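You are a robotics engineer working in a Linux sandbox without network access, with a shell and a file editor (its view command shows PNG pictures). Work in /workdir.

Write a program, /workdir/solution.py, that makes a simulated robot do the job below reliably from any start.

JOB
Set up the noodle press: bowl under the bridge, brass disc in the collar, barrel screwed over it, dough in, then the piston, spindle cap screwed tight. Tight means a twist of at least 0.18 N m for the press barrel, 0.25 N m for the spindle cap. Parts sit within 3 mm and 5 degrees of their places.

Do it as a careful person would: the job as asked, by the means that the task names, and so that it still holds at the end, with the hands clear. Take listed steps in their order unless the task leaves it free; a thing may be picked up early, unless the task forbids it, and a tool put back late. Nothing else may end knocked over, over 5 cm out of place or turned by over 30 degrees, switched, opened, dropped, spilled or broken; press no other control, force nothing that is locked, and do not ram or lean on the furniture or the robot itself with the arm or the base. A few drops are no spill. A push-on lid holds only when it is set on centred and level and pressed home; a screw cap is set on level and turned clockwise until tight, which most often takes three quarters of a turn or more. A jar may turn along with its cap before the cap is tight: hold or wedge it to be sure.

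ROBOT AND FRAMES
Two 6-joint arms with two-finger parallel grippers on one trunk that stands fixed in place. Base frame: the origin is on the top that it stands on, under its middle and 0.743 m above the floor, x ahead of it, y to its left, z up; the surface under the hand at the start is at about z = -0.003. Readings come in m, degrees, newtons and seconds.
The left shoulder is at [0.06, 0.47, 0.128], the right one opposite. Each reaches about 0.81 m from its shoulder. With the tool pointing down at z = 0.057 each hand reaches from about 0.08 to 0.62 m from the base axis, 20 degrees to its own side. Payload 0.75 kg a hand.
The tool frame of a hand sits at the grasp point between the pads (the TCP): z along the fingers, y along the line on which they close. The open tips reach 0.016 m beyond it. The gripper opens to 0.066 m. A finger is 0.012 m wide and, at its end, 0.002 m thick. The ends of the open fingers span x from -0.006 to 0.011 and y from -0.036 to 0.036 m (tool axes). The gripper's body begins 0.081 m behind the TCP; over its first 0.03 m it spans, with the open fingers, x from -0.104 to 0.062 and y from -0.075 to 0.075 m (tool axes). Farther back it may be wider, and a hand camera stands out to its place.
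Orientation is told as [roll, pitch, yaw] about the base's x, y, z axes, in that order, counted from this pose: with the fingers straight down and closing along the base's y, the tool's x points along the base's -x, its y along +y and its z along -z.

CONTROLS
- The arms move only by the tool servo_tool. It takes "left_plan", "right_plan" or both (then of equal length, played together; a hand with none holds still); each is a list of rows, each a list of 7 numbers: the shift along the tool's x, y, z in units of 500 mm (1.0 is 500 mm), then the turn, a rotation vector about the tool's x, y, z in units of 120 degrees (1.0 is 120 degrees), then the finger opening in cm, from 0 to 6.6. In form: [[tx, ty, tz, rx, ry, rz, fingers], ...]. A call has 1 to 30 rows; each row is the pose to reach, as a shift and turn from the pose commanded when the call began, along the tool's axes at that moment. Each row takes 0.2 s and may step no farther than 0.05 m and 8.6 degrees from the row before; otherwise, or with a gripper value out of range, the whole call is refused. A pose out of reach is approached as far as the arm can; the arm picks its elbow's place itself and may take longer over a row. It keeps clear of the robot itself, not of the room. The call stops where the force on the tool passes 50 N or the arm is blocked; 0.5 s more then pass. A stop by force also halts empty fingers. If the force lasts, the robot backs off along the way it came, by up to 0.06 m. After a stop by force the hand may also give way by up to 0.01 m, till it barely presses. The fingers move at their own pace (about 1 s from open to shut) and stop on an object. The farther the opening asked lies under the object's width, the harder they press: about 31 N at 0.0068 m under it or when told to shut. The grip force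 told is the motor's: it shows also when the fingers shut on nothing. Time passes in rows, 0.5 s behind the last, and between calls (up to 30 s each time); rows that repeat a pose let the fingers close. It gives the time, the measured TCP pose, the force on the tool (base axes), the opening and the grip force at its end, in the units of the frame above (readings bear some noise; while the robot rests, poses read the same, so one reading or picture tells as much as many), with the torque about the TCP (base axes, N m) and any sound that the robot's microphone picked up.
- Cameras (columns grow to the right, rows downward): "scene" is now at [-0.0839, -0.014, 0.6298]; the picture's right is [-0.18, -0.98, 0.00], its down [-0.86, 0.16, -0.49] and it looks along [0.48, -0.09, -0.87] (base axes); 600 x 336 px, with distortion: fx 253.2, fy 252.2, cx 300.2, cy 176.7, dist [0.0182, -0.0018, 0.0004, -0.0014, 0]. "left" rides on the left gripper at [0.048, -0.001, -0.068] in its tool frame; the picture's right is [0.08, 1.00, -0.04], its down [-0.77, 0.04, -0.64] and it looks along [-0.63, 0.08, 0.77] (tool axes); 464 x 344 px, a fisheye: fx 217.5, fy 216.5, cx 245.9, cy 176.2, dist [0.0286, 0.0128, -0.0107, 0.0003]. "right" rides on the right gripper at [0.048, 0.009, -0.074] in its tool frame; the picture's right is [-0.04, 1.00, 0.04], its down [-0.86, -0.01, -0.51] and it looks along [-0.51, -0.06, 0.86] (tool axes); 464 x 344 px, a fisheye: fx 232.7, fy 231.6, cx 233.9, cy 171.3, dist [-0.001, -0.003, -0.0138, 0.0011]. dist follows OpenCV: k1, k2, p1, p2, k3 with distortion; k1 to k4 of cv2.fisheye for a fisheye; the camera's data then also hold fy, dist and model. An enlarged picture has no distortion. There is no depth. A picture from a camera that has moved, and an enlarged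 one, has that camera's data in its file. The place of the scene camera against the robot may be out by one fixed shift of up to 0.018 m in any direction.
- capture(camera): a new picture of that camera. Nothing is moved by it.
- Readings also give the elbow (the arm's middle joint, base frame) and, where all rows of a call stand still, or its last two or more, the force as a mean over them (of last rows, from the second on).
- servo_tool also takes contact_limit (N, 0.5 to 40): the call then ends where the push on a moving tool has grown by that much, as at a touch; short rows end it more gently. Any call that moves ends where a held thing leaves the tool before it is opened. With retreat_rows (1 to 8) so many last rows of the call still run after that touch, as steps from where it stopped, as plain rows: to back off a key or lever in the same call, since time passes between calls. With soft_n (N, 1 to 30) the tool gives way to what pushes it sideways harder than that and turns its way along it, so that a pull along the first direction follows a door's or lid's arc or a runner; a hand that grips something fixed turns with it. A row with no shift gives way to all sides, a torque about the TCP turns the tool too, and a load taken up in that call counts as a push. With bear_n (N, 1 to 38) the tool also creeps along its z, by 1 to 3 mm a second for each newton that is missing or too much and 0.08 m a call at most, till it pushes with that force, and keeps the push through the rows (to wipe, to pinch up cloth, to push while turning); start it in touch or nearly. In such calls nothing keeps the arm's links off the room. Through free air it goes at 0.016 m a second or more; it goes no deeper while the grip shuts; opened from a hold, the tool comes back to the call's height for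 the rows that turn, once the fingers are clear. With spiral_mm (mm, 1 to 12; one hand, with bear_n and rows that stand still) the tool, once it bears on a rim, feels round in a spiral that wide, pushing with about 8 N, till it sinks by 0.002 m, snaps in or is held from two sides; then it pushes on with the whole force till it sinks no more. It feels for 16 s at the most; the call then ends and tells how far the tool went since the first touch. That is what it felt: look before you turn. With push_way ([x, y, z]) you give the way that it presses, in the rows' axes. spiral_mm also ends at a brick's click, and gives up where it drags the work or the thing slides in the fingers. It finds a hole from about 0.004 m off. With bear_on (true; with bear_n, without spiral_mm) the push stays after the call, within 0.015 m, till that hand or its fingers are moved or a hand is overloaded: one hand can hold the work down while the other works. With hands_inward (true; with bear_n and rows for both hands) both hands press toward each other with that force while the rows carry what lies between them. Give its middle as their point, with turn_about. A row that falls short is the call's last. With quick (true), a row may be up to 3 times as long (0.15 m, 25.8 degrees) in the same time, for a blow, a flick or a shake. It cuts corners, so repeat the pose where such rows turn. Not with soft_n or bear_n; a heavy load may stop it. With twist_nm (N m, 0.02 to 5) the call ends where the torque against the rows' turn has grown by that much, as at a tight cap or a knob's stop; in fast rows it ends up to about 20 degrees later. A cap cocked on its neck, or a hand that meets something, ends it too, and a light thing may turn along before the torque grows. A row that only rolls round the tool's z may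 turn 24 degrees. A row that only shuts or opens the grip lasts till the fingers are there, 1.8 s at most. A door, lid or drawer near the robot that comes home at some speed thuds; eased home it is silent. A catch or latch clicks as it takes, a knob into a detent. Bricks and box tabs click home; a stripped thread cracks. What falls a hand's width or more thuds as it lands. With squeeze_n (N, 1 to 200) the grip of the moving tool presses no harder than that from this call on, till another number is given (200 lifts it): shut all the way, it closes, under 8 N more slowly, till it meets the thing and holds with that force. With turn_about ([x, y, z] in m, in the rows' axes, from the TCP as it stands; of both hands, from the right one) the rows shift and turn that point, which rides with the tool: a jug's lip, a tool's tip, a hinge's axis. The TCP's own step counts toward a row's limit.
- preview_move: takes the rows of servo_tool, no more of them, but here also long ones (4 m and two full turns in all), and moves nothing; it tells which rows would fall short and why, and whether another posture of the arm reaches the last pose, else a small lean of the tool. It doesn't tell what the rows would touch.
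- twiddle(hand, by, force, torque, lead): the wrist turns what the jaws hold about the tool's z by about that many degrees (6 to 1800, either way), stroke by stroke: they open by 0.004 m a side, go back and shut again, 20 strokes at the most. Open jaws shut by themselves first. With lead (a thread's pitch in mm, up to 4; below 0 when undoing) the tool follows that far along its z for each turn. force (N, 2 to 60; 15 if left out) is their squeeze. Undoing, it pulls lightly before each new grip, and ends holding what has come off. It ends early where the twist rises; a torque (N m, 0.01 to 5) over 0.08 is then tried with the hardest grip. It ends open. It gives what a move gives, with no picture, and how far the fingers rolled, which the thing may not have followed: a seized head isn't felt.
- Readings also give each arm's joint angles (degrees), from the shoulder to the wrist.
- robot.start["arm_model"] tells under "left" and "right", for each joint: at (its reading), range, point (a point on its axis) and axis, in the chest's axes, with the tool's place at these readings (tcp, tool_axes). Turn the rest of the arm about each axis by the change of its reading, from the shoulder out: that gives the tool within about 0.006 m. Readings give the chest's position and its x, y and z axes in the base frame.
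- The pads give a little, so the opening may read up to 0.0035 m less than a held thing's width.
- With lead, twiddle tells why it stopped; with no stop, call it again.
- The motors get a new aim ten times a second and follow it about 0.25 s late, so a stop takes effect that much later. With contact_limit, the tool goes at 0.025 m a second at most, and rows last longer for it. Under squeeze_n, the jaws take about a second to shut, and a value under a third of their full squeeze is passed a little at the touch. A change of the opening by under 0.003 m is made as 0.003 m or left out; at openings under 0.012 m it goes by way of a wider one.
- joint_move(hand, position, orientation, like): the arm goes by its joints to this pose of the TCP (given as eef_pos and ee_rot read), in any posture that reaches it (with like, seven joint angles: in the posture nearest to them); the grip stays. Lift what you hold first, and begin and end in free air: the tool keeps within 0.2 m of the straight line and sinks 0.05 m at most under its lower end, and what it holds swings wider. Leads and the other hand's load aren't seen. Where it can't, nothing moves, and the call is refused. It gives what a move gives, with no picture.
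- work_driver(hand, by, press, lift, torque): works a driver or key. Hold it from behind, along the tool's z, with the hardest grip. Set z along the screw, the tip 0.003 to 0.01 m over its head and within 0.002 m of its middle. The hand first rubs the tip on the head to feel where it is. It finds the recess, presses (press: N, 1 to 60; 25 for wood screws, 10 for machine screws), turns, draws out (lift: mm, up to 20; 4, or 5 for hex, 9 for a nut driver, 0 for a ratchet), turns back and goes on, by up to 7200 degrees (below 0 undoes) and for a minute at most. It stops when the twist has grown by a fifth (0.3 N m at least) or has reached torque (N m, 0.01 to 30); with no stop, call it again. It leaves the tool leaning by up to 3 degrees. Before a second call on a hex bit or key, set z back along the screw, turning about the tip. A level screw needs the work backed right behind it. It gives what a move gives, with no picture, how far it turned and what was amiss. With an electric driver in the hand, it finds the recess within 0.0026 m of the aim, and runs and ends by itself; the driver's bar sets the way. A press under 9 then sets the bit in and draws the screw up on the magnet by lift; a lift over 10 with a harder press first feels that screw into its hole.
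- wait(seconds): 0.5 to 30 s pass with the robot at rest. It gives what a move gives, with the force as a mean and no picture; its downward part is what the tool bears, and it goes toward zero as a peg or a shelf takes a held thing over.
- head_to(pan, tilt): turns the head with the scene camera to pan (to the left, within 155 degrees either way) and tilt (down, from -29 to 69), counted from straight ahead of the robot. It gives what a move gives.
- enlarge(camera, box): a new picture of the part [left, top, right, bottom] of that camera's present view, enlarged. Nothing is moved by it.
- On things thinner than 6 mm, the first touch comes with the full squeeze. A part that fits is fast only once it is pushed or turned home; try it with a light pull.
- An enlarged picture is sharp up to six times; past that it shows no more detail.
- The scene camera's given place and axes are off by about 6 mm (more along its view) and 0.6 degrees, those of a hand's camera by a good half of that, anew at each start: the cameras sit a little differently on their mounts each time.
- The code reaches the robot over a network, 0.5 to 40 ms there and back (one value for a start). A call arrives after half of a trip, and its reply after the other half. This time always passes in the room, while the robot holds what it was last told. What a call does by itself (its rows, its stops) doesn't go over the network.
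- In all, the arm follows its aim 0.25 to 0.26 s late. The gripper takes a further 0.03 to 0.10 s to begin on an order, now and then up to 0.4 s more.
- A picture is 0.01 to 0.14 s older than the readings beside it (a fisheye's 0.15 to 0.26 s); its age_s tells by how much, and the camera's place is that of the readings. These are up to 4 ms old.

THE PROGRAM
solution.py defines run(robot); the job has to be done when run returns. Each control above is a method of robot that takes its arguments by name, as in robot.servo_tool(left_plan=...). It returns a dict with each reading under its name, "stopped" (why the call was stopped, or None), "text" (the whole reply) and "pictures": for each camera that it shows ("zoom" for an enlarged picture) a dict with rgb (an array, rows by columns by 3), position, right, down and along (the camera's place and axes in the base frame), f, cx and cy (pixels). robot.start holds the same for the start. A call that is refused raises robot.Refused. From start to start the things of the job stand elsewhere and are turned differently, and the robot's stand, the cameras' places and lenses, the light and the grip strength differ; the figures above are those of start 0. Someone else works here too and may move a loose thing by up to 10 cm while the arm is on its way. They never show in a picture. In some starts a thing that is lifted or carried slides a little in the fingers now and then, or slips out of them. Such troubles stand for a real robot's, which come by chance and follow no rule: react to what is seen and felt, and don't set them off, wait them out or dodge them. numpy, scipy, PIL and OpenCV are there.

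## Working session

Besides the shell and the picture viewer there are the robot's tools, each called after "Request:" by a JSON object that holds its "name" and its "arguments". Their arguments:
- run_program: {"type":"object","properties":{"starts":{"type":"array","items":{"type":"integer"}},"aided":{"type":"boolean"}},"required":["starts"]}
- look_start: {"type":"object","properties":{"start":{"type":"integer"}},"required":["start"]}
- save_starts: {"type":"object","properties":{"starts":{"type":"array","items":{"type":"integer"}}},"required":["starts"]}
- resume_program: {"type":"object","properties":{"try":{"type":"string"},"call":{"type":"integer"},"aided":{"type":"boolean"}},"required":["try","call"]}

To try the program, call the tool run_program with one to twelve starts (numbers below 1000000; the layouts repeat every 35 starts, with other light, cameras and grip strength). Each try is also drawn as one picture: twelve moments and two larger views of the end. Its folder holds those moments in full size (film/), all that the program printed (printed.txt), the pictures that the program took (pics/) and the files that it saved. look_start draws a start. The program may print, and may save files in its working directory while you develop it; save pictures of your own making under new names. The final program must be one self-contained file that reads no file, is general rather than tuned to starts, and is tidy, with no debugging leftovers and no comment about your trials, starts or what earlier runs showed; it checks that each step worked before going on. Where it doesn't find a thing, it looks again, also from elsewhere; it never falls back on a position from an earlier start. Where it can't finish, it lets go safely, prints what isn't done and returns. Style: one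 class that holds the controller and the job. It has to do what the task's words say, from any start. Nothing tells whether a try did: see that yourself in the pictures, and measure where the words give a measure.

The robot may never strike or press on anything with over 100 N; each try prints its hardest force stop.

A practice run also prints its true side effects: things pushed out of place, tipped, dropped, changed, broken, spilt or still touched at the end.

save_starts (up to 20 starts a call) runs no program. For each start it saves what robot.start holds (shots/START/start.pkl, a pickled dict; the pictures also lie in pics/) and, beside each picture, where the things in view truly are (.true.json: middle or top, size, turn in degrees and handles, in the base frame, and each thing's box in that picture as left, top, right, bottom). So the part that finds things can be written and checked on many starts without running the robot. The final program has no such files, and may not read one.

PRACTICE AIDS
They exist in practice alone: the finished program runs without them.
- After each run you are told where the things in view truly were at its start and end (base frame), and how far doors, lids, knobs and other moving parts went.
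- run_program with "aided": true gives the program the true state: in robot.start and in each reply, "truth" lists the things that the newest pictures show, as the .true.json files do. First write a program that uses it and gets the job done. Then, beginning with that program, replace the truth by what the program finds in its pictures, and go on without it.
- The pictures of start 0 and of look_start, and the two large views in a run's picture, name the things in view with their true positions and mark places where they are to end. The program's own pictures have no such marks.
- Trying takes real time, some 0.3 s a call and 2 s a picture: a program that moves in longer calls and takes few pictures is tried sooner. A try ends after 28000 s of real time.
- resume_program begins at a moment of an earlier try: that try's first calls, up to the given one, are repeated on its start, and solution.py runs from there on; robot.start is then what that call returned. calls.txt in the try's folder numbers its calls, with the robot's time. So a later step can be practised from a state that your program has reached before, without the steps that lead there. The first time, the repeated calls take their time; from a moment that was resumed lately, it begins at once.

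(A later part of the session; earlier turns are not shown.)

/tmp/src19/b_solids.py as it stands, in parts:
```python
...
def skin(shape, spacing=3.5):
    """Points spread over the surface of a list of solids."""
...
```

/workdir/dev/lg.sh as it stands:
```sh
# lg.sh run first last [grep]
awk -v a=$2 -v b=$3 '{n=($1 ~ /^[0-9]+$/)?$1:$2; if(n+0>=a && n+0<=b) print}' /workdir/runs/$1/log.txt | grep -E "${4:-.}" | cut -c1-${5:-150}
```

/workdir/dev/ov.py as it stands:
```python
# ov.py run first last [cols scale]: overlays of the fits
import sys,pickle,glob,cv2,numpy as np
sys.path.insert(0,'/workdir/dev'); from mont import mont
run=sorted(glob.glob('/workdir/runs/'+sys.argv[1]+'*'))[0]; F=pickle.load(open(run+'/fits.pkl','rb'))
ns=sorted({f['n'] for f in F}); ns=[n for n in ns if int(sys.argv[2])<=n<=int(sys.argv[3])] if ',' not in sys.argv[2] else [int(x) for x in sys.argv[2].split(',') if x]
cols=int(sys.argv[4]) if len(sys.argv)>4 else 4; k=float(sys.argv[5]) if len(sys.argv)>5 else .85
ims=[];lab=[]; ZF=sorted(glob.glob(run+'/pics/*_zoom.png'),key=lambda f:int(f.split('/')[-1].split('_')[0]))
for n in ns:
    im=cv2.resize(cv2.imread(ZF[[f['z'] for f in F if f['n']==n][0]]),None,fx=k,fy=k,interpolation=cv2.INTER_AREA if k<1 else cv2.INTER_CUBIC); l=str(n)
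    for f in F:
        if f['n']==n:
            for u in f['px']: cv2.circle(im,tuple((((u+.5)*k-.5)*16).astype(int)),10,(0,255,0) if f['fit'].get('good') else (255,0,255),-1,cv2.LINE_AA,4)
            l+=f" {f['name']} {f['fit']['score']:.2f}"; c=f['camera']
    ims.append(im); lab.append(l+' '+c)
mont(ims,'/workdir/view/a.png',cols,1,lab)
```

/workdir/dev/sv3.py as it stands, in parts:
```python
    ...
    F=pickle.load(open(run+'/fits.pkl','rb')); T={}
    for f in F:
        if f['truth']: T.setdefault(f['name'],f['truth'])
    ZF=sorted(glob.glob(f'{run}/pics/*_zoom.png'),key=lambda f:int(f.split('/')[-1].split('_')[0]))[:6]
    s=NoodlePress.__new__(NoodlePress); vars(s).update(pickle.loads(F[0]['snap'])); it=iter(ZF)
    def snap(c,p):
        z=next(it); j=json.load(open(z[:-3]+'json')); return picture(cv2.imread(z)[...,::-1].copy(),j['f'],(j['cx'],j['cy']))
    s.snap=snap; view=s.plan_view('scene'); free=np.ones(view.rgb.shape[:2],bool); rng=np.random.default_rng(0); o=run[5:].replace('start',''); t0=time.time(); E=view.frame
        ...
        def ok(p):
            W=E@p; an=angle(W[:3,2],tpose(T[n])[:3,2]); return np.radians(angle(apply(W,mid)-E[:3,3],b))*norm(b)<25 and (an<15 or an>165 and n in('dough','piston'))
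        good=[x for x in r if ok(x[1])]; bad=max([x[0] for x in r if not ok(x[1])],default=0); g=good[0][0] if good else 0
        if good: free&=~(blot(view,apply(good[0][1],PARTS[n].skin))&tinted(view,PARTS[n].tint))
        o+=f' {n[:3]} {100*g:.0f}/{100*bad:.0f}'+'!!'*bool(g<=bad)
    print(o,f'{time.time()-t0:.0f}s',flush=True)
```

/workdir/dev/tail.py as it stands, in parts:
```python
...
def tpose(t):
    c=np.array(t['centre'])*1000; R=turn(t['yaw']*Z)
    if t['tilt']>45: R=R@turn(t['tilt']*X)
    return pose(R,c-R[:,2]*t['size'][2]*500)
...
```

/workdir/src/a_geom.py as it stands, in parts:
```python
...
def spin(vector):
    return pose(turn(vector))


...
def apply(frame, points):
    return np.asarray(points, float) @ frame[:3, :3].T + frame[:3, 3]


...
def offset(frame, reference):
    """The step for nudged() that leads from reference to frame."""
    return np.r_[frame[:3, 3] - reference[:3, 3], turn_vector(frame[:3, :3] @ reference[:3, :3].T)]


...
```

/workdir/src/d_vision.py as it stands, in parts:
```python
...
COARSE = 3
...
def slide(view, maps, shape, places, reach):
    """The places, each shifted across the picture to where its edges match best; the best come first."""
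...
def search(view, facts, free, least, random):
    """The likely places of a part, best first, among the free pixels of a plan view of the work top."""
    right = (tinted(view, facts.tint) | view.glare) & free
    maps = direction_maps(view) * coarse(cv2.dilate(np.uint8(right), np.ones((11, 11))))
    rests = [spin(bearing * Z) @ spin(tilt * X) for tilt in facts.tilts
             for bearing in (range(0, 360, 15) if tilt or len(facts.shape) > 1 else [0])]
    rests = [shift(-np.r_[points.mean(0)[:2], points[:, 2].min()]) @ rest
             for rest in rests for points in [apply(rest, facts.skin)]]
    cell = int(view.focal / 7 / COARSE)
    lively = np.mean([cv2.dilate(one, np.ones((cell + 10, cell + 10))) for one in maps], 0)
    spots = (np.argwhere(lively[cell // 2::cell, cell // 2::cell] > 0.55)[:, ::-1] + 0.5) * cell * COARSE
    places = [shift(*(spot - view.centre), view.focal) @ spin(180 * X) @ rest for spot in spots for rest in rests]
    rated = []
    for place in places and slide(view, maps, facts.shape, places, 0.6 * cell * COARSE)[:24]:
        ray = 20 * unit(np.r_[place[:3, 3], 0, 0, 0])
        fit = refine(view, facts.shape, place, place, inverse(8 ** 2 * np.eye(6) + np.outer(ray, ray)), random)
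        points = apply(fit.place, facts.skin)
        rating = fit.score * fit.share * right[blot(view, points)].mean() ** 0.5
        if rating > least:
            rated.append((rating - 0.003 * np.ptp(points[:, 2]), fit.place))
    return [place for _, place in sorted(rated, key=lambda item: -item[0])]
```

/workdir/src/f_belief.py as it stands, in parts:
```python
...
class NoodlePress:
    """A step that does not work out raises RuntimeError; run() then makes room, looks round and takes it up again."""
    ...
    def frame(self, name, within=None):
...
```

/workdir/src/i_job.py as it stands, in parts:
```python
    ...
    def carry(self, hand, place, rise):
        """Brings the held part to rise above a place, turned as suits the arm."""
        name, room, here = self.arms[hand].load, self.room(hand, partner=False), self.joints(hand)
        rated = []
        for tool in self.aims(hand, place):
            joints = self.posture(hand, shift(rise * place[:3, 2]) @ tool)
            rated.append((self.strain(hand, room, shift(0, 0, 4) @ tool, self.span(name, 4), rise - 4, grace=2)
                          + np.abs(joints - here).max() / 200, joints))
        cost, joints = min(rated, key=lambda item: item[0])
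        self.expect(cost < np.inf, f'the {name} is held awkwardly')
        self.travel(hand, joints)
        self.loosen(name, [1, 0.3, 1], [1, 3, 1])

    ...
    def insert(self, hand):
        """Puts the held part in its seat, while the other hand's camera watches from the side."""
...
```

View /workdir/view/a.png

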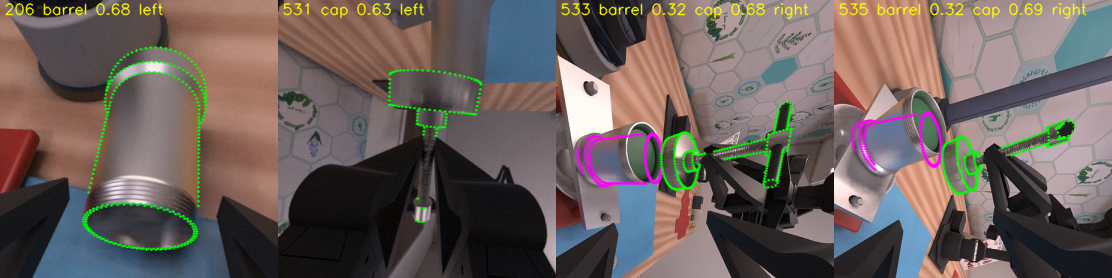

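```bash
cd /workdir && grep "look scene cap" runs/029_start16/log.txt | head -8 | cut -c1-130; python3 dev/ov.py 029_start16 202,556,557,589, 0 4 0.6
```

```text
 15 look scene cap sc 0.45 sh 1.00 odd 0 [2.2 0.5 -2.8 -0.7 0.7 0.1] err [-10.3 -7.1 4.2] tilt 99.6/97
 37 look scene cap sc 0.46 sh 1.00 odd 5 [-0.2 0.9 3.6 0.6 -1.3 0.2] err [-12.2 -12.5 8.] tilt 99.5/97
 56 look scene cap sc 0.46 sh 1.00 odd 4 [-2.4 -0.3 3.1 -0.7 1. -0.1] err [-12.4 -10.7 8.2] tilt 99.3/97
 92 look scene cap BAD 0.44 sh 1.00 odd 40 [-4.5 -2.1 1. -0.9 1.6 -0.6] err [-11.6 -10.3 6.4] tilt 99.3/97
 100 look scene cap BAD 0.43 sh 1.00 odd 3 [-16.6 1.2 32.4 0.7 -1.2 0.5] err [-5.6 -2. -1.1] tilt 99.4/97
 101 look scene cap sc 0.46 sh 1.00 odd 2 [-7.1 1.5 16.8 -1.7 2.5 -0.3] err [-2.5 -0.6 -14.7] tilt 99.3/97
 137 look scene cap sc 0.46 sh 1.00 odd 1 [-0.8 -0.1 1. -0.3 0.6 -0.1] err [-2.4 0.5 -16.] tilt 99.3/97
 148 look scene cap BAD 0.45 sh 1.00 odd 3 [-1.3 -0.7 0.1 0.3 -0.3 -0.1] err [-2.5 0.4 -16.] tilt 99.3/97
```

View /workdir/view/a.png

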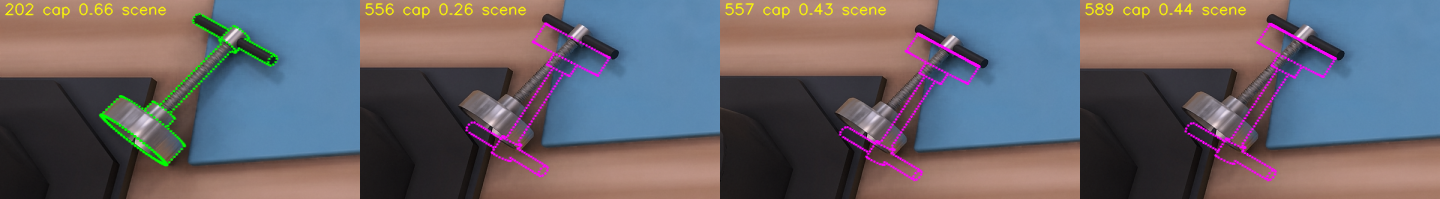

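```bash
cd /workdir && python3 - <<'E'
import sys; sys.path.insert(0,'/workdir/dev'); from ed import *
sub('/workdir/dev/sv3.py',"    ZF=sorted(","""    AX={}
    for f in F:
        t=f['truth']
        if t and f['camera']!='scene' and f['fit']['score']>.55 and f['name'] not in AX and abs(t['yaw']-T[f['name']]['yaw'])<3 and abs(t['tilt']-T[f['name']]['tilt'])<3:
            s=NoodlePress.__new__(NoodlePress); vars(s).update(pickle.loads(f['snap'])); AX[f['name']]=(s.frame(f['camera']+' camera')@f['fit']['place'])[:3,2]
    ZF=sorted(""")
sub('/workdir/dev/sv3.py',"tpose(T[n])[:3,2])","AX.get(n,tpose(T[n])[:3,2]))")
sub('/workdir/dev/sv3.py',"o+=f' {n[:3]} {100*g:.0f}/{100*bad:.0f}'+'!!'*bool(g<=bad)","o+=(f' {n[:3]} {100*g:.0f}/{100*bad:.0f}'+'!!'*bool(g<=bad))*bool(g<bad+.08)")
sub('/workdir/dev/sv3.py',"print(o,f'{time.time()-t0:.0f}s',flush=True)","print(o,f'{time.time()-t0:.0f}s',flush=True,end='; ')")
sub('d',"range(0, 360, 15) if tilt or len(facts.shape) > 1 else [0])]","range(0, 360, step) if tilt or len(facts.shape) > 1 else [0])]")
sub('d',"    rests = [spin(bearing","    step = 15 if np.ptp(facts.skin, axis=0).max() < 60 else 8\n    rests = [spin(bearing")
sub('d',"""    rated = []
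    for place in places and slide(view, maps, facts.shape, places, 0.6 * cell * COARSE)[:24]:
""","""    starts, rated = [], []
    for place in places and slide(view, maps, facts.shape, places, 0.6 * cell * COARSE)[:400]:
        near = [other for other in starts if norm(apply(place - other, facts.skin.mean(0))) < 25]
        if len(near) < 10 and all(norm(offset(place, other)) > 6 for other in near):
            starts.append(place)
    for place in starts[:36]:
""")
E
export OMP_NUM_THREADS=1; (timeout 570 python3 dev/sv3.py '02[89]*' 0 > /tmp/o0 &  timeout 570 python3 dev/sv3.py '02[89]*' 1 > /tmp/o1; wait); cat /tmp/o0 /tmp/o1
```

```text
028_12 ste 54/56!! 51s; 028_18 bar 44/41 48s; 028_23 dis 46/50!! 53s; 028_3 47s; 028_6 52s; 028_8 pis 53/50 44s; 029_10 41s; 029_16 43s; 029_19 45s; 029_21 45s; 029_24 49s; 028_14 53s; 028_20 48s; 028_29 54s; 028_5 46s; 028_7 dou 47/44 ste 57/68!! 63s; 028_9 48s; 029_11 43s; 029_17 bar 0/64!! cap 40/39 50s; 029_2 58s; 029_22 52s; 029_25 bar 49/41 43s; 
```

```bash
cd /workdir && sh dev/lg.sh 029_start10 203 210 . 150; grep "route barrel" runs/029_start10/log.txt; echo; sh dev/lg.sh 029_start22 226 234 look 135; grep -n "TEXT" runs/029_start22/log.txt | cut -c1-200;  echo; sh dev/lg.sh 029_start17 224 232 look 135;  sh dev/lg.sh 029_start17 195 197 look 135; echo; sh dev/lg.sh 029_start11 419 421 look 135; sh dev/lg.sh 029_start11 497 503 look 135; echo;  sh dev/lg.sh 029_start39 408 415 "look|seat|stroke" 135
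```

```text
 203 grip right 0.0 -> 48.1 32.7
 204 move right n5 t313.2 [0. -0. 40.] miss [-2.3 -2.6 -16.3 -1.6 0.7 0.1] F [2. 3. -8.] w 47.9
 205 look right barrel sc 0.81 sh 1.00 odd 1 [0.5 -4. 0.6 2.8 -0.2 -0.4] err [1.5 1.6 0.4] tilt 88.4/88
TEXT 206 ['stopped in row 5 (right hand): the force on the tool passed its limit at 50 N (the readings are from after the stop); the commanded pose is
 206 move right n23 t315.2 [-132. -162. 128.] miss [107. 147. -147.3 57.7 57.3 -49.8] F [-3. -5. -2.] w 47.9
== 206 t315.2 SETBACK stopped in row 5 (right hand): the force on the tool passed its limit at 50 N (the reading insert carry travel move send expect
 207 grip right 0.0 -> 47.9 32.2
= 207 seated barrel False [-190.2 -111.9 -60.6] 78.6
 208 move right n4 t317.9 [0. -0. 30.] miss [-2.1 -1.1 -17.5 -0.9 1.2 -0.5] F [3. 4. -8.] w 47.9
 209 move right n3 t319.2 [27. 20. 24.] miss [4.1 -0.9 10.5 0.5 -0.5 -0.4] F [-7. -9. -2.] w 47.9
 210 move right n13 t322.6 [-4. 1. -50.] miss [2.1 4. 8.2 1.3 -0.6 -0.1] F [1. 1. 3.] w 47.9
= route barrel cost 3.1 ('right', 45) None
= route barrel cost 3.5 ('left', 60) None

 228 look right bridge sc 0.70 sh 0.72 odd 1 [-0. -1. -1.3 0.2 0.4 -0.3] err [-1.3 -3.5 0.8] tilt 0.4/0
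 228 look right barrel BAD 0.34 sh 0.93 odd 3 [2. 0.5 -1.8 0. 1.6 0.9] err [32.8 13.7 -5.3] tilt 1.0/81
 232 look right bridge sc 0.69 sh 0.69 odd 1 [1.3 0.8 0. 0.1 -0.1 0.7] err [-1.2 -3.6 0.9] tilt 0.4/0
 232 look right barrel BAD 0.35 sh 0.95 odd 15 [-7.7 -6.4 1.5 -4.5 0.4 -12.1] err [32.8 13.7 -5.3] tilt 1.0/81
 234 look right bridge sc 0.71 sh 0.66 odd 6 [-3.2 1.7 2.6 -0.9 -0.5 -0.7] err [-0.9 -3.7 0.8] tilt 0.3/0
 234 look right barrel BAD 0.19 sh 0.95 odd 6 [0.1 1.7 -0.3 0.5 2.5 0.8] err [32.9 13.8 -5.2] tilt 1.0/81
113:TEXT 106 ['stopped in row 4 (right hand): the held thing left the tool; the commanded pose is now the measured one']
279:TEXT 239 ['stopped in row 11 (left hand): the force on the tool passed its limit at 50 N (the readings are from after the stop); the commanded pose is now the measured one']

 225 look right barrel BAD 0.18 sh 1.00 odd 3 [0.3 0.5 0.3 -1.4 0.8 -0.6] err [-28.2 -14.4 -5.9] tilt 0.4/77
 227 look left bridge sc 0.70 sh 0.70 odd 2 [-0.9 -0.2 -0.7 -0.7 0.4 0.3] err [-1.1 -0.5 0.5] tilt 0.4/0
 227 look left barrel BAD 0.13 sh 0.91 odd 7 [0.9 6.1 -2.2 -5.4 4.3 4.5] err [-28.2 -14.5 -5.9] tilt 0.3/77
 229 look left bridge sc 0.66 sh 0.71 odd 3 [0.7 0.6 1. 0.5 -0.4 0.5] err [-1.3 -0.3 0.4] tilt 0.3/0
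 229 look left barrel BAD 0.16 sh 0.62 odd 3 [0. 2.2 -1.3 -2.7 0.9 -1.4] err [-28.3 -14.5 -5.9] tilt 0.3/77
 232 look left bridge sc 0.66 sh 0.71 odd 0 [1. -0.1 -0.1 0.1 0.3 0.3] err [-1.3 -0.3 0.3] tilt 0.3/0
 232 look left barrel BAD 0.16 sh 0.91 odd 22 [4.9 0.5 3.6 -0.5 -1.6 -3.] err [-28.3 -14.6 -5.9] tilt 0.3/77
 195 look scene steel disc sc 0.62 sh 1.00 odd 0 [-0. -0. 0.2 0. 0. -0.] err [19.7 2.6 -25.9] tilt 0.7/0
 197 look left barrel BAD 0.11 sh 0.94 odd 7 [-3.1 2.9 0.4 -1.4 -0.3 0.8] err [-21.5 92.6 -0.1] tilt 92.5/93

 419 look left dough sc 0.80 sh 1.00 odd 1 [2.2 -0.7 1.2 -0.1 -0.1 0.] err [-0.8 -4. 1.6] tilt 0.4/0
 421 look left dough BAD 0.09 sh 1.00 odd 2 [0.4 1.5 -0.4 0.7 -0.1 -0.] err [-61.8 -76. 1.6] tilt 0.4/0
 497 look scene stand sc 0.86 sh 0.34 odd 0 [-0.3 -0.1 0.2 0.1 -0. -0.] err [-0.8 -4. 0.4] tilt 1.2/0
 498 look scene cap sc 0.65 sh 1.00 odd 0 [0.1 0.1 -0.2 -0.2 -0.1 -0.] err [-1.2 -3.4 0.2] tilt 97.7/97
 499 look scene steel disc sc 0.57 sh 0.28 odd 1 [-0.5 -0.8 -0.1 0.1 -0.7 0.5] 
 501 look left cap sc 0.52 sh 1.00 odd 2 [0.9 0.4 -1. 0.5 1.8 0.5] err [-1.3 -3.6 0.1] tilt 98.0/97
 503 look left cap BAD 0.45 sh 0.83 odd 1 [-0.2 0.5 -0.6 0.4 1. -0.2] err [-1.3 -3.6 0.1] tilt 98.0/97

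 411 look left bridge sc 0.76 sh 0.17 odd 4 [-0.3 -3.3 -2.9 -0.6 -0.5 0.3] err [-2.4 5.1 -1.7] tilt 0.4/0
 411 look left barrel sc 0.78 sh 0.98 odd 21 [1. 3.1 1.6 0. -0.1 0.2] err [-1.5 2.4 -1.2] tilt 0.3/0
= 411 stroke 192.0 True [2.8 -0.1 1.6]
 415 look right bridge sc 0.88 sh 0.46 odd 2 [-1.3 1.4 -0. 0.8 0.3 0.] err [-2.1 4. -2.6] tilt 0.1/0
 415 look right barrel sc 0.87 sh 0.52 odd 6 [1.4 -1. 1.6 -0.3 -0.2 0.1] err [-0.9 2.7 -1.6] tilt 0.2/0
= 415 seated barrel False [1.9 0.7 1.5] 0.1
```

```bash
cd /workdir && wc -l src/*.py && cat src/a_geom.py src/b_solids.py src/c_parts.py
```

```text
   82 src/a_geom.py
  114 src/b_solids.py
   76 src/c_parts.py
  171 src/d_vision.py
   85 src/e_arm.py
  145 src/f_belief.py
  215 src/g_look.py
  120 src/h_move.py
  250 src/i_job.py
  179 src/j_screw.py
 1437 total
"""Sets up the noodle press: bowl, bridge, brass disc, barrel, dough, piston and spindle cap.

Lengths are in millimetres, angles in degrees and poses are 4 x 4 matrices.
"""
import contextlib
import itertools
from types import SimpleNamespace as Record

import cv2
import numpy as np
from numpy.linalg import inv as inverse, norm
from scipy.spatial import ConvexHull, cKDTree
from scipy.spatial.distance import cdist
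from scipy.spatial.transform import Rotation

X, Y, Z = np.eye(3)


# ---------------------------------------------------------------- poses

def unit(v):
    return v / (norm(v, axis=-1, keepdims=True) + 1e-12)


def turn(vector):
    """Rotation matrix of a rotation vector."""
    return cv2.Rodrigues(np.radians(vector, dtype=float))[0]


def turn_vector(matrix):
    return np.degrees(Rotation.from_matrix(matrix[:3, :3]).as_rotvec())


def angle(a, b):
    return float(np.degrees(np.arctan2(norm(np.cross(a, b)), np.dot(a, b))))


def swing(a, b):
    """The shortest rotation that takes direction a to direction b."""
    return turn(unit(np.cross(a, b)) * angle(a, b))


def pose(rotation=np.eye(3), place=(0, 0, 0)):
    result = np.eye(4)
    result[:3, :3], result[:3, 3] = rotation, place
    return result


def shift(*place):
    return pose(place=np.ravel(place))


def spin(vector):
    return pose(turn(vector))


def scaled(frame, factor):
    return pose(frame[:3, :3], frame[:3, 3] * factor)


def apply(frame, points):
    return np.asarray(points, float) @ frame[:3, :3].T + frame[:3, 3]


def nudged(frame, step):
    """The pose shifted by step[:3] and turned about its origin by step[3:], both in outer axes."""
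    return pose(turn(step[3:6]) @ frame[:3, :3], frame[:3, 3] + step[:3])


def offset(frame, reference):
    """The step for nudged() that leads from reference to frame."""
    return np.r_[frame[:3, 3] - reference[:3, 3], turn_vector(frame[:3, :3] @ reference[:3, :3].T)]


def tool_pose(reply, hand):
    rotation = Rotation.from_euler('xyz', reply[hand + '_ee_rot'], degrees=True).as_matrix()
    return pose(rotation * [-1, 1, -1], 1000 * np.array(reply[hand + '_eef_pos']))


def camera_pose(data):
    rotation = Rotation.from_matrix(np.c_[data['right'], data['down'], data['along']]).as_matrix()
    return pose(rotation, 1000 * np.array(data['position']))
# ---------------------------------------------------------------- solids

def lathe(profile, rings, sides=(), frame=np.eye(4)):
    """Surface of revolution of (radius, height) points.

    rings are the points that show as circles, sides the segments whose silhouettes show.
    """
    return Record(profile=np.array(profile, float), rings=rings, sides=sides, frame=frame, planes=None)


def hull(corners):
    """Convex solid; its sharp edges and its silhouette show."""
    corners = np.array(corners, float)
    faces = ConvexHull(corners)
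    normals = faces.equations[:, :3]
    edges = [(*corners[np.intersect1d(faces.simplices[i], faces.simplices[j])], normals[i], normals[j])
             for i, others in enumerate(faces.neighbors) for j in others
             if i < j and normals[i] @ normals[j] < 0.999]
    return Record(corners=corners, planes=np.unique(faces.equations.round(6), axis=0),
                  edges=[edge for edge in edges if norm(edge[0] - edge[1]) > 6])


def grid(*values):
    return np.array(list(itertools.product(*values)), float)


def rounded_box(half_length, half_width, height, radius):
    arc = np.radians([15, 45, 75])
    return hull([(i * (half_length - radius + radius * c), j * (half_width - radius + radius * c),
                  height / 2 + k * (height / 2 - radius + radius * s))
                 for c, s in zip(np.cos(arc), np.sin(arc)) for i, j, k in itertools.product((-1, 1), repeat=3)])


def circle(radius, height, count):
    """Points on a circle about z, with their tangents."""
    a = np.arange(count) * 2 * np.pi / count
    return (np.c_[radius * np.cos(a), radius * np.sin(a), np.full(count, height)],
            np.c_[-np.sin(a), np.cos(a), np.zeros(count)])


def segment(a, b, spacing):
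    """Points between a and b, with their tangents."""
    count = max(2, int(norm(b - a) / spacing))
    return a + np.outer(np.arange(1, count + 1) / (count + 1), b - a), np.tile(unit(b - a), (count, 1))


def outline(shape, eye, spacing):
    """Points and tangents on the edges that a list of solids shows to an eye."""
    curves = []
    for solid in shape:
        if solid.planes is not None:
            curves += [segment(a, b, spacing) for a, b, one, other in solid.edges
                       if one @ other < 0.5 or (one @ (eye - a)) * (other @ (eye - a)) < 0]
            continue
        local = [circle(r, z, max(10, int(2 * np.pi * r / spacing))) for r, z in solid.profile[list(solid.rings)]]
        ex, ey, ez = apply(inverse(solid.frame), eye)
        for i in solid.sides:
            (r0, z0), (r1, z1) = solid.profile[i:i + 2]
            cosine = (r0 + (r1 - r0) * (ez - z0) / (z1 - z0)) / (np.hypot(ex, ey) + 1e-9)
            if abs(cosine) < 0.95:
                for a in np.arctan2(ey, ex) + np.arccos(cosine) * np.array([-1, 1]):
                    out = np.array([np.cos(a), np.sin(a), 0])
                    local.append(segment(r0 * out + z0 * Z, r1 * out + z1 * Z, spacing))
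        curves += [(apply(solid.frame, p), t @ solid.frame[:3, :3].T) for p, t in local]
    points, tangents = (np.vstack(c) for c in zip(*curves))
    shown = ~hidden(shape, points, eye)
    return points[shown], tangents[shown]


def hidden(shape, points, eye, margin=-0.35):
    """Which points the solids hide from the eye; convex solids are grown by the margin."""
    result = np.zeros(len(points), bool)
    for solid in shape:
        if solid.planes is not None:
            slope = (eye - points) @ solid.planes[:, :3].T + 1e-9
            t = (margin - points @ solid.planes[:, :3].T - solid.planes[:, 3]) / slope
            result |= np.where(slope < 0, t, 0).max(1, initial=0) < np.where(slope > 0, t, 1).min(1, initial=1)
            continue
        start = apply(inverse(solid.frame), points)
        ray = apply(inverse(solid.frame), eye) - start
        length = norm(ray, axis=1, keepdims=True)
        (px, py, pz), (dx, dy, dz) = start.T[..., None], (ray / length).T[..., None]
        (r0, z0), (r1, z1) = solid.profile[:-1].T, solid.profile[1:].T
        z1 = np.where(z1 == z0, z0 + 0.01, z1)
        slope = (r1 - r0) / (z1 - z0)
        radius = r0 + slope * (pz - z0)
        a = dx ** 2 + dy ** 2 - (slope * dz) ** 2 + 1e-12
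        b = px * dx + py * dy - radius * slope * dz
        root = b * b - a * (px ** 2 + py ** 2 - radius ** 2)
        for sign in (-1, 1):
            t = (sign * np.sqrt(root.clip(0)) - b) / a
            z = pz + t * dz
            result |= ((root > 0) & (t > 1) & (t < length) & ((z - z0) * (z - z1) < 0)).any(1)
    return result


def passes_near(cloud, points, eye):
    """For which points the line of sight meets the ball round a cloud."""
    middle, radius = (cloud.max(0) + cloud.min(0)) / 2, norm(np.ptp(cloud, axis=0)) / 2
    return norm(np.cross(unit(points - eye), middle - eye), axis=1) < radius


def skin(shape, spacing=3.5):
    """Points spread over the surface of a list of solids."""
    points = []
    for solid in shape:
        if solid.planes is not None:
            spans = zip(solid.corners.min(0), solid.corners.max(0))
            points.append(grid(*(np.linspace(a, b, int((b - a) / spacing) + 1) for a, b in spans)))
            continue
        for a, b in zip(solid.profile, solid.profile[1:]):
            for r, z in np.linspace(a, b, int(norm(b - a) / spacing) + 1, endpoint=False):
                points.append(apply(solid.frame, circle(r, z, int(2 * np.pi * r / spacing) + 1)[0]))
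    return np.vstack(points)


# ---------------------------------------------------------------- the parts, at their nominal size

def puck(radius, height, bevel, frame=np.eye(4)):
    return [lathe([(0, 0), (radius - bevel, 0), (radius, bevel), (radius, height - bevel), (radius - bevel, height),
                   (0, height)], (1, 2, 3, 4), (2,), frame)]


def pinches(height, depth, leans, radius=0, slope=0):
    """Tool poses that put the spot depth behind the fingertips on a part, by their lean from its axis."""
    return {signed: shift(0, radius, height) @ spin(-slope * X) @ spin((180 - signed) * Y) @ shift(-3, 0, depth - 16)
            for lean in leans for signed in (lean, -lean)}


def part(shape, tint, tilts=(0,), step=15, reversible=False, **facts):
    """A part lies at one of its tilts; it serves as well when turned by a step or, if reversible, upside down."""
    points = skin(shape)
    ends = [np.eye(4)] + reversible * [shift(0, 0, points[:, 2].max()) @ spin(180 * X)]
    return Record(shape=shape, skin=points, tint=tint, tilts=tilts,
                  symmetries=[end @ spin(bearing * Z) for end in ends for bearing in range(0, 360, step)],
                  **{'squeeze': 200, 'twist': 0, **facts})


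RED, GREEN, BLUE = ((0.3, 2), (-1, 0.5)), ((-2, -0.17), (-1, -0.05)), ((-1, -0.17), (0, 1))
BRASS, PALE = ((-0.12, 0.6), (-3, -0.3)), ((-0.25, 0.33), (-0.35, 0.25))
STEEL = ((-0.35, 0.35), (-0.5, 0.35))
POST = [(8.66, 13), (8.66, 67.7), (4.8, 67.7), (4.8, 87.5), (2.9, 90.9), (0, 90.9)]
POSTS = [shift(-71.7, 0, 0), shift(71.7, 0, 0)]
DOUGH = (20.25, 42.5, 3.85)
PITCH = 2

# A part ends seat above the origin of its base. It first meets the press entry above that, and is let go drop above it.
PARTS = {
    'stand': part(
        [rounded_box(91.8, 59.6, 13, 2.5), lathe([(29.5, 13), (29.5, 16.8), (25.3, 16.8), (25.3, 13)], range(4))]
        + [lathe(POST, (1, 2, 4), (0, 2), post) for post in POSTS], RED, width=9.6),
    'bowl': part(
        [lathe([(0, 0), (21.8, 0), (21.8, 5), (28.5, 8), (40.3, 15), (47.6, 26), (51.5, 36.35), (52.4, 40.2),
                (53, 43.2), (51.35, 43.2), (44.6, 26), (37.3, 16), (19.2, 5.45), (0, 5.45)],
               (1, 6, 7, 8, 9, 12), range(1, 6))], PALE,
        base='stand', seat=13, entry=4, drop=0, play=2, width=3, grips=pinches(36, 7, (0, 15, 30, 45), 50, 18)),
    'bridge': part(
        [hull(grid((-85, 85), (-27.8, 27.8), (0, 11.55))),
         lathe([(24.7, 11.55), (24.7, 17.5), (23.4, 17.5), (22.55, 16.5), (22.55, 11.55), (18.4, 11.55)],
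               range(6), (0,))] + [lathe([(5.66, 11.55)], (0,), (), post) for post in POSTS], STEEL, step=180,
        base='stand', seat=67.7, entry=23.2, drop=0, play=2, width=55.6, grips=pinches(7.5, 5, (0, 15, 30, 45))),
    'disc': part(
        puck(21.75, 14.5, 1), BRASS, (0, 20, 90),
        base='bridge', seat=11.55, entry=6, drop=2, play=1.8, width=43.5, grips=pinches(10.5, 4, (0, 15, 30, 45))),
    'barrel': part(
        [lathe([(26.2, 0), (28.45, 0), (28.45, 11.66), (25.07, 14.55), (25.07, 77), (24.55, 87), (23.5, 87),
                (22.64, 85), (22.64, 7.1), (26.3, 7.1), (26.2, 0)], (0, 1, 2, 3, 5, 6, 8, 9), (1, 3))],
        STEEL, (0, 93),
        base='bridge', seat=11.55, entry=14.5, drop=4.5, play=2.5, width=50.1, grips=pinches(58, 12, range(0, 91, 15)),
        twist=0.18, turned_at=82),
    'dough': part(
        puck(*DOUGH), PALE, (0, 90), reversible=True,
        base='barrel', seat=14.5, entry=72.5, drop=54, play=5, width=40.5, grips=pinches(31, 6, range(0, 61, 15)),
        squeeze=3),
    'piston': part(
        puck(21.93, 23.2, 1.4), GREEN, (0, 20, 90), reversible=True,
        base='barrel', seat=57, entry=30, drop=20, play=3, width=43.9, grips=pinches(18, 4, (0, 15, 30, 45))),
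    'cap': part(
        [lathe([(0, 10.6), (25.05, 10.6), (26, 0), (28.1, 0), (28.1, 16.7), (9.8, 16.7), (9.8, 27.3), (4.5, 27.3),
                (4.5, 90.9), (7.6, 90.9), (7.6, 104.5), (0, 104.5)], (1, 2, 3, 4, 5, 6, 9, 10), (3, 5, 7, 9)),
         lathe([(0, -40.5), (4.15, -40.5), (4.15, 40.5), (0, 40.5)], (1, 2), (1,), pose(turn(90 * Y), 97.7 * Z))],
        STEEL, (0, 103),
        base='barrel', seat=76.6, entry=10.4, drop=4.7, play=3, width=9, grips=pinches(46, 10, (45, 60, 75, 90)),
        twist=0.25, turned_at=100),
    'steel disc': part(puck(21.75, 14.5, 1), PALE),
}
BRACES = [post @ spin(bearing * Z) @ grip for post in POSTS for bearing in range(0, 360, 20)
          for grip in pinches(88, 5, (30, 45, 60, 75)).values()]
TOLD_BY_TINT = ('disc', 'dough', 'piston', 'steel disc')
ORDER = ('bowl', 'bridge', 'disc', 'barrel', 'dough', 'piston', 'cap')
```

```bash
cd /workdir && cat src/d_vision.py src/e_arm.py
```

```text
# ---------------------------------------------------------------- fitting shapes to the edges in a picture

COARSE = 3


def picture(rgb, focal, centre):
    """A picture without distortion; covered() tells which points, in the camera's frame, other things hide."""
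    return Record(rgb=rgb, smooth=cv2.GaussianBlur(np.float32(rgb), (0, 0), 0.8), focal=focal, centre=np.array(centre),
                  glare=rgb.max(2) > 245, covered=lambda points: points[:, 2] < 0)


def project(view, points):
    return points[..., :2] / points[..., 2:].clip(1) * view.focal + view.centre


def raw_pixels(lens, points):
    """Near enough where points in a camera's frame lie in its plain, distorted picture."""
    aside = norm(points[:, :2], axis=1, keepdims=True) + 1e-9
    bent = np.arctan2(aside, points[:, 2:]) if lens['model'] == 'fisheye' else aside / points[:, 2:].clip(1)
    return points[:, :2] / aside * bent * (1 + lens['dist'][0] * bent ** 2) * lens['f'] + [lens['cx'], lens['cy']]


def trace(view, shape, place, spacing=2.5):
    """The edges that a shape should show, and how far a nudge of its place moves each across itself."""
    points, tangents = outline(shape, inverse(place)[:3, 3], spacing)
    points = apply(place, points)
    pixels = project(view, points)
    normals = unit(project(view, points + 0.1 * tangents @ place[:3, :3].T) - pixels) @ [[0, 1], [-1, 0]]
    shown = ((pixels > 3) & (pixels < np.subtract(view.rgb.shape[1::-1], 4))).all(1) & ~view.covered(points)
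    points, normals = points[shown], normals[shown]
    pull = np.c_[normals, -(normals * points[:, :2]).sum(1) / points[:, 2]] * view.focal / points[:, 2:]
    return Record(points=points, pixels=pixels[shown], normals=normals, share=shown.mean(),
                  slopes=np.c_[pull, np.radians(np.cross(points - place[:3, 3], pull))])


def edges_across(view, edges, reach):
    """Distances and strengths of the four clearest edges in the picture beside each expected one."""
    steps = np.arange(-reach - 2, reach + 3)
    across = edges.pixels[:, None] + steps[:, None] * edges.normals[:, None]
    along = (edges.normals @ [[0, 1], [-1, 0]])[:, None]
    colours = np.mean([cv2.remap(view.smooth, np.float32(across + k * along), None, cv2.INTER_LINEAR,
                                 borderMode=cv2.BORDER_REPLICATE) for k in (-3, -1.5, 0, 1.5, 3)], 0)
    contrast = norm(colours[:, 2:] - colours[:, :-2], axis=2) / 2
    a, b, c = contrast[:, :-2], contrast[:, 1:-1], contrast[:, 2:]
    strengths = np.where((b > a) & (b >= c), b * b / (b * b + 16), 0)
    distances = steps[2:-2] + ((a - c) / (2 * (a - 2 * b + c).clip(max=-1e-6))).clip(-0.5, 0.5)
    best = np.argsort(-strengths, 1)[:, :4]
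    return np.take_along_axis(distances, best, 1), np.take_along_axis(strengths, best, 1)


def coarse(image):
    return cv2.resize(np.float32(image), None, fx=1 / COARSE, fy=1 / COARSE, interpolation=cv2.INTER_AREA)


def direction_maps(view):
    """For each of twelve directions, a coarse map of how clearly a sharp edge faces that way."""
    detail = view.smooth - cv2.GaussianBlur(view.smooth, (0, 0), 2.5)
    dx, dy = cv2.Sobel(detail, -1, 1, 0) / 8, cv2.Sobel(detail, -1, 0, 1) / 8
    xx, yy, xy = (dx * dx).sum(2), (dy * dy).sum(2), (dx * dy).sum(2)
    strength, direction = (xx + yy) / (xx + yy + 12), np.arctan2(2 * xy, xx - yy)
    maps = [strength * np.cos(direction - i * np.pi / 6).clip(0) ** 2 for i in range(12)]
    return np.array([cv2.GaussianBlur(coarse(cv2.dilate(one, np.ones((3, 3)))), (0, 0), 0.8) for one in maps])


def slide(view, maps, shape, places, reach):
    """The places, each shifted across the picture to where its edges match best; the best come first."""
    pixel = COARSE * places[0][2, 3] / view.focal
    span = min(int(reach / abs(pixel)) + 1, 60)
    maps, found = np.pad(maps, ((0, 0), (span, span + 1), (span, span + 1))), []
    for place in places:
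        edges = trace(view, shape, place, 5)
        ways = np.round(np.arctan2(edges.normals[:, 1], edges.normals[:, 0]) * 12 / np.pi).astype(int) % 12
        votes = np.zeros((2 * span + 1, 2 * span + 1), np.float32)
        for (x, y), way in zip(((edges.pixels + 0.5) // COARSE).astype(int), ways):
            votes += maps[way, y:y + 2 * span + 1, x:x + 2 * span + 1]
        y, x = np.subtract(np.unravel_index(votes.argmax(), votes.shape), span) * pixel
        found.append((votes.max() / (len(edges.pixels) + 10), shift(x, y, 0) @ place))
    return [place for _, place in sorted(found, key=lambda item: -item[0])]


def refine(view, shape, place, guess, stiffness, random):
    """Draws a place onto the nearest edges, tied to the guess by a stiffness; the score is the share that match."""
    for reach, tries in ((14, 30), (6, 10), (3, 1)):
        edges = trace(view, shape, place)
        slopes = edges.slopes
        if len(slopes) < 25 or edges.share < 0.12:
            return Record(place=place, score=0, share=0, information=np.zeros((6, 6)))
        distances, strengths = edges_across(view, edges, reach)
        scatter = inverse(slopes.T @ slopes / len(slopes) * (5 / reach) ** 2 + stiffness)
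        steps = random.normal(size=(tries, 6)) @ np.linalg.cholesky(scatter).T
        steps[0], tie = 0, stiffness @ offset(place, guess)
        for blur in np.geomspace(reach / 3.5, max(0.8, reach / 10), 10):
            match = strengths * np.exp(-0.5 * ((distances - (steps @ slopes.T)[..., None]) / blur) ** 2)
            weights = match / (match.sum(2, keepdims=True) + 0.15) * 0.15 / blur ** 2
            normal = slopes.T * weights.sum(2)[:, None] @ slopes
            steps = np.linalg.solve(normal + stiffness, ((weights * distances).sum(2) @ slopes - tie)[..., None])[..., 0]
        scores = match.max(2).mean(1)
        best = scores.argmax()
        place = nudged(place, steps[best])
    variance = 0.3 ** 2 + (0.15 * view.focal / edges.points[:, 2].mean()) ** 2
    information = slopes.T * match[best].max(1) @ slopes * 12 * edges.share / len(slopes) / variance
    depth = np.r_[0.004 * place[:3, 3], 0, 0, 0]
    information = information @ inverse(np.eye(6) + (0.15 ** 2 * np.eye(6) + np.outer(depth, depth)) @ information)
    return Record(place=place, score=scores[best], share=edges.share, information=information)


def locate(view, shape, guess, spread, random):
    """The best fit of a shape near a guess, in the camera's frame, that has the covariance spread."""
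    wide = spread + 0.5 * np.eye(6)
    count = min(24 + int(np.trace(spread[3:, 3:]) / 12), 160)
    places = [guess] + [nudged(guess, step) for step in random.multivariate_normal(np.zeros(6), wide, count)]
    across = np.c_[np.eye(2), -guess[:2, 3] / guess[2, 3]]
    starts = slide(view, direction_maps(view), shape, places, 3 * np.sqrt(np.trace(across @ wide[:3, :3] @ across.T)))[:3]
    fits = [refine(view, shape, start, guess, inverse(4 * wide), random) for start in [guess] + starts]
    for fit in fits:
        fit.surprise = offset(fit.place, guess)
        fit.oddness = fit.surprise @ fit.information @ inverse(np.eye(6) + spread @ fit.information) @ fit.surprise
    shown = max(fit.share for fit in fits) + 1e-9
    return max(fits, key=lambda fit: fit.score * (0.6 + 0.4 * fit.share / shown) - 0.002 * fit.oddness)


def tinted(view, tint):
    """Which pixels have their logarithms of red over green and of blue over green within the two ranges."""
    ratios = np.log((view.smooth[..., ::2] + 10) / (view.smooth[..., 1:2] + 10))
    return ((ratios > np.min(tint, 1)) & (ratios < np.max(tint, 1))).all(2) & view.rgb.any(2)


def purity(view, tint, points):
    """The share of the points in sight that have a tint; those that lose it to glare don't count."""
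    pixels = project(view, points[~view.covered(points)]).astype(int)
    x, y = pixels[((pixels >= 0) & (pixels < view.rgb.shape[1::-1])).all(1)].T
    right = tinted(view, tint)[y, x]
    return right.sum() / ((right | ~view.glare[y, x]).sum() + 10)


def blot(view, points):
    """The pixels that the skin of a part covers."""
    mask = np.zeros(view.rgb.shape[:2], np.uint8)
    x, y = project(view, points).clip(0, np.subtract(mask.shape[::-1], 1)).astype(int).T
    mask[y, x] = 1
    return cv2.morphologyEx(mask, cv2.MORPH_CLOSE, np.ones((5, 5))) > 0


def search(view, facts, free, least, random):
    """The likely places of a part, best first, among the free pixels of a plan view of the work top."""
    right = (tinted(view, facts.tint) | view.glare) & free
    maps = direction_maps(view) * coarse(cv2.dilate(np.uint8(right), np.ones((11, 11))))
    step = 15 if np.ptp(facts.skin, axis=0).max() < 60 else 8
    rests = [spin(bearing * Z) @ spin(tilt * X) for tilt in facts.tilts
             for bearing in (range(0, 360, step) if tilt or len(facts.shape) > 1 else [0])]
    rests = [shift(-np.r_[points.mean(0)[:2], points[:, 2].min()]) @ rest
             for rest in rests for points in [apply(rest, facts.skin)]]
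    cell = int(view.focal / 7 / COARSE)
    lively = np.mean([cv2.dilate(one, np.ones((cell + 10, cell + 10))) for one in maps], 0)
    spots = (np.argwhere(lively[cell // 2::cell, cell // 2::cell] > 0.55)[:, ::-1] + 0.5) * cell * COARSE
    places = [shift(*(spot - view.centre), view.focal) @ spin(180 * X) @ rest for spot in spots for rest in rests]
    starts, rated = [], []
    for place in places and slide(view, maps, facts.shape, places, 0.6 * cell * COARSE)[:400]:
        near = [other for other in starts if norm(apply(place - other, facts.skin.mean(0))) < 25]
        if len(near) < 10 and all(norm(offset(place, other)) > 6 for other in near):
            starts.append(place)
    for place in starts[:36]:
        ray = 20 * unit(np.r_[place[:3, 3], 0, 0, 0])
        fit = refine(view, facts.shape, place, place, inverse(8 ** 2 * np.eye(6) + np.outer(ray, ray)), random)
        points = apply(fit.place, facts.skin)
        rating = fit.score * fit.share * right[blot(view, points)].mean() ** 0.5
        if rating > least:
            rated.append((rating - 0.003 * np.ptp(points[:, 2]), fit.place))
    return [place for _, place in sorted(rated, key=lambda item: -item[0])]


# ---------------------------------------------------------------- the arms

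SIDES = {'left': -1, 'right': 1}
SHOULDERS = {hand: shift(60, -470 * side, 128.05) for hand, side in SIDES.items()}
OTHER = {'left': 'right', 'right': 'left'}
UPPER_ARM, FOREARM, HAND, BEND = 305.94, 300.0, 199.7, 11.31
LOWEST = np.array([-168, -98, 35, -168, 12, -168])
HIGHEST = np.array([168, 67, 172, 168, 122, 168])
SLACK = (0.08, 0.08, 0.08, 0.3, 0.25, 0.3)
FRICTION = np.array([0.13, 0.7, 0.35, 0.16, 0.2, 0.1])
RUN_UP = np.array([0.45, 0.8, 0.9, 0.7, 0.7, 0.7])
PARKED = np.array([5.0, -15, 100, 0, 95, 0])
LOOKOUT = np.array([0.0, -10, 85, 0, 90, 0])
TRUNK = np.vstack([[(0, 0, 10, 60)], [(-z / 12, 0, z, 42) for z in range(60, 700, 40)],
                   grid([60], (-470, 470), [128], [62]), grid((0, 60, 120), (-530, -470, -410, 410, 470, 530), [40], [55])])
GRIPPER_BODY = np.vstack([grid((-20, 2, 24), range(-63, 64, 18), [-94], [15]), grid([0], [0], (-125, -160, -200), [38]),
                          [(48, 0, -98, 14), (55, -8, -79, 23), (55, 10, -79, 23),
                           (-80, 0, -124, 30), (-48, 0, -132, 26)]])


def chain(side, joints):
    """Tool pose, wrist and elbow, as seen from the shoulder, for the six joint angles."""
    waist = turn(side * joints[0] * Z)
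    forearm = waist @ turn((joints[1] + joints[2]) * Y)
    tool = forearm @ turn(side * joints[3] * Z) @ turn(joints[4] * Y) @ turn(side * joints[5] * Z)
    elbow = UPPER_ARM * waist @ turn((joints[1] + BEND) * Y)[:, 2]
    wrist = elbow + FOREARM * forearm[:, 2]
    return pose(tool, wrist + HAND * tool[:, 2]), wrist, elbow


def solve(side, tool):
    """Joint angles for a tool pose as seen from the shoulder; leeway() tells whether the arm can take them."""
    x, y, z = tool[:3, 3] - HAND * tool[:3, 2]
    cosine = np.clip((x * x + y * y + z * z - UPPER_ARM ** 2 - FOREARM ** 2) / (2 * UPPER_ARM * FOREARM), -1, 1)
    elbow = np.arccos(cosine)
    lift = np.arctan2(np.hypot(x, y), z) - np.arctan2(FOREARM * np.sin(elbow), UPPER_ARM + FOREARM * cosine)
    waist, lift, elbow = np.degrees([np.arctan2(y, x), lift, elbow])
    rest = (turn(waist * Z) @ turn((lift + elbow) * Y)).T @ tool[:3, :3]
    swivel, pitch, roll = np.degrees([np.arctan2(rest[1, 2], rest[0, 2]), np.arccos(np.clip(rest[2, 2], -1, 1)),
                                      np.arctan2(rest[2, 1], -rest[2, 0])])
    return np.array([side * waist, lift - BEND, elbow + BEND, side * swivel, pitch, side * roll])


def leeway(joints):
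    """How far the joints are from their limits; below zero beyond them."""
    return min((joints - LOWEST).min(), (HIGHEST - joints).min())


def finger_balls():
    """One finger as balls (x, y, z, radius), with its pad at y = 0."""
    balls = []
    for back in (1, 4, 7.5, 12, 18, 25, 34, 45, 58, 72, 88):
        taper = min(back, 72)
        radius = 0.9 + 0.125 * taper
        low, high = radius - 2.5 - 0.35 * taper, 8.5 + 0.37 * taper - radius
        balls += [(x, radius, 16 - back, radius) for x in np.linspace(low, high, 4)]
    return np.array(balls)


FINGER = finger_balls()


def arm_balls(side, base, joints, opening):
    tool, wrist, elbow = chain(side, joints)
    finger = FINGER + [0, opening / 2, 0, 0]
    hand = np.vstack([finger, finger * [1, -1, 1, 1], GRIPPER_BODY])
    balls = np.vstack([np.c_[apply(tool, hand[:, :3]), hand[:, 3]], np.linspace([*wrist, 32], [*elbow, 42], 8),
                       np.linspace([*elbow, 45], [0, 0, 0, 55], 7)[:3]])
    return np.c_[apply(base, balls[:, :3]), balls[:, 3]]


def fingertips(opening):
    """The ends of the two fingers as they look, in the tool's frame."""
    tip = np.vstack([grid((-1.73, 8.11), (0.1, 1.88), [16]), grid((-9.27, 20.12), (0.1, 13.79), [-30])]) + opening / 2 * Y
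    return [hull(tip), hull(tip * [1, -1, 1])]


def behind_balls(balls, points, eye, margin):
    """Which points the balls, grown by the margin, hide from the eye."""
    centres, lengths = balls[:, :3] - eye, norm(points - eye, axis=1, keepdims=True)
    along = (points - eye) / lengths @ centres.T
    room = (centres ** 2).sum(1) - (balls[:, 3] + margin) ** 2
    return ((along > np.sqrt(np.abs(room))) & (along < lengths) & (room > 0)).any(1)
```

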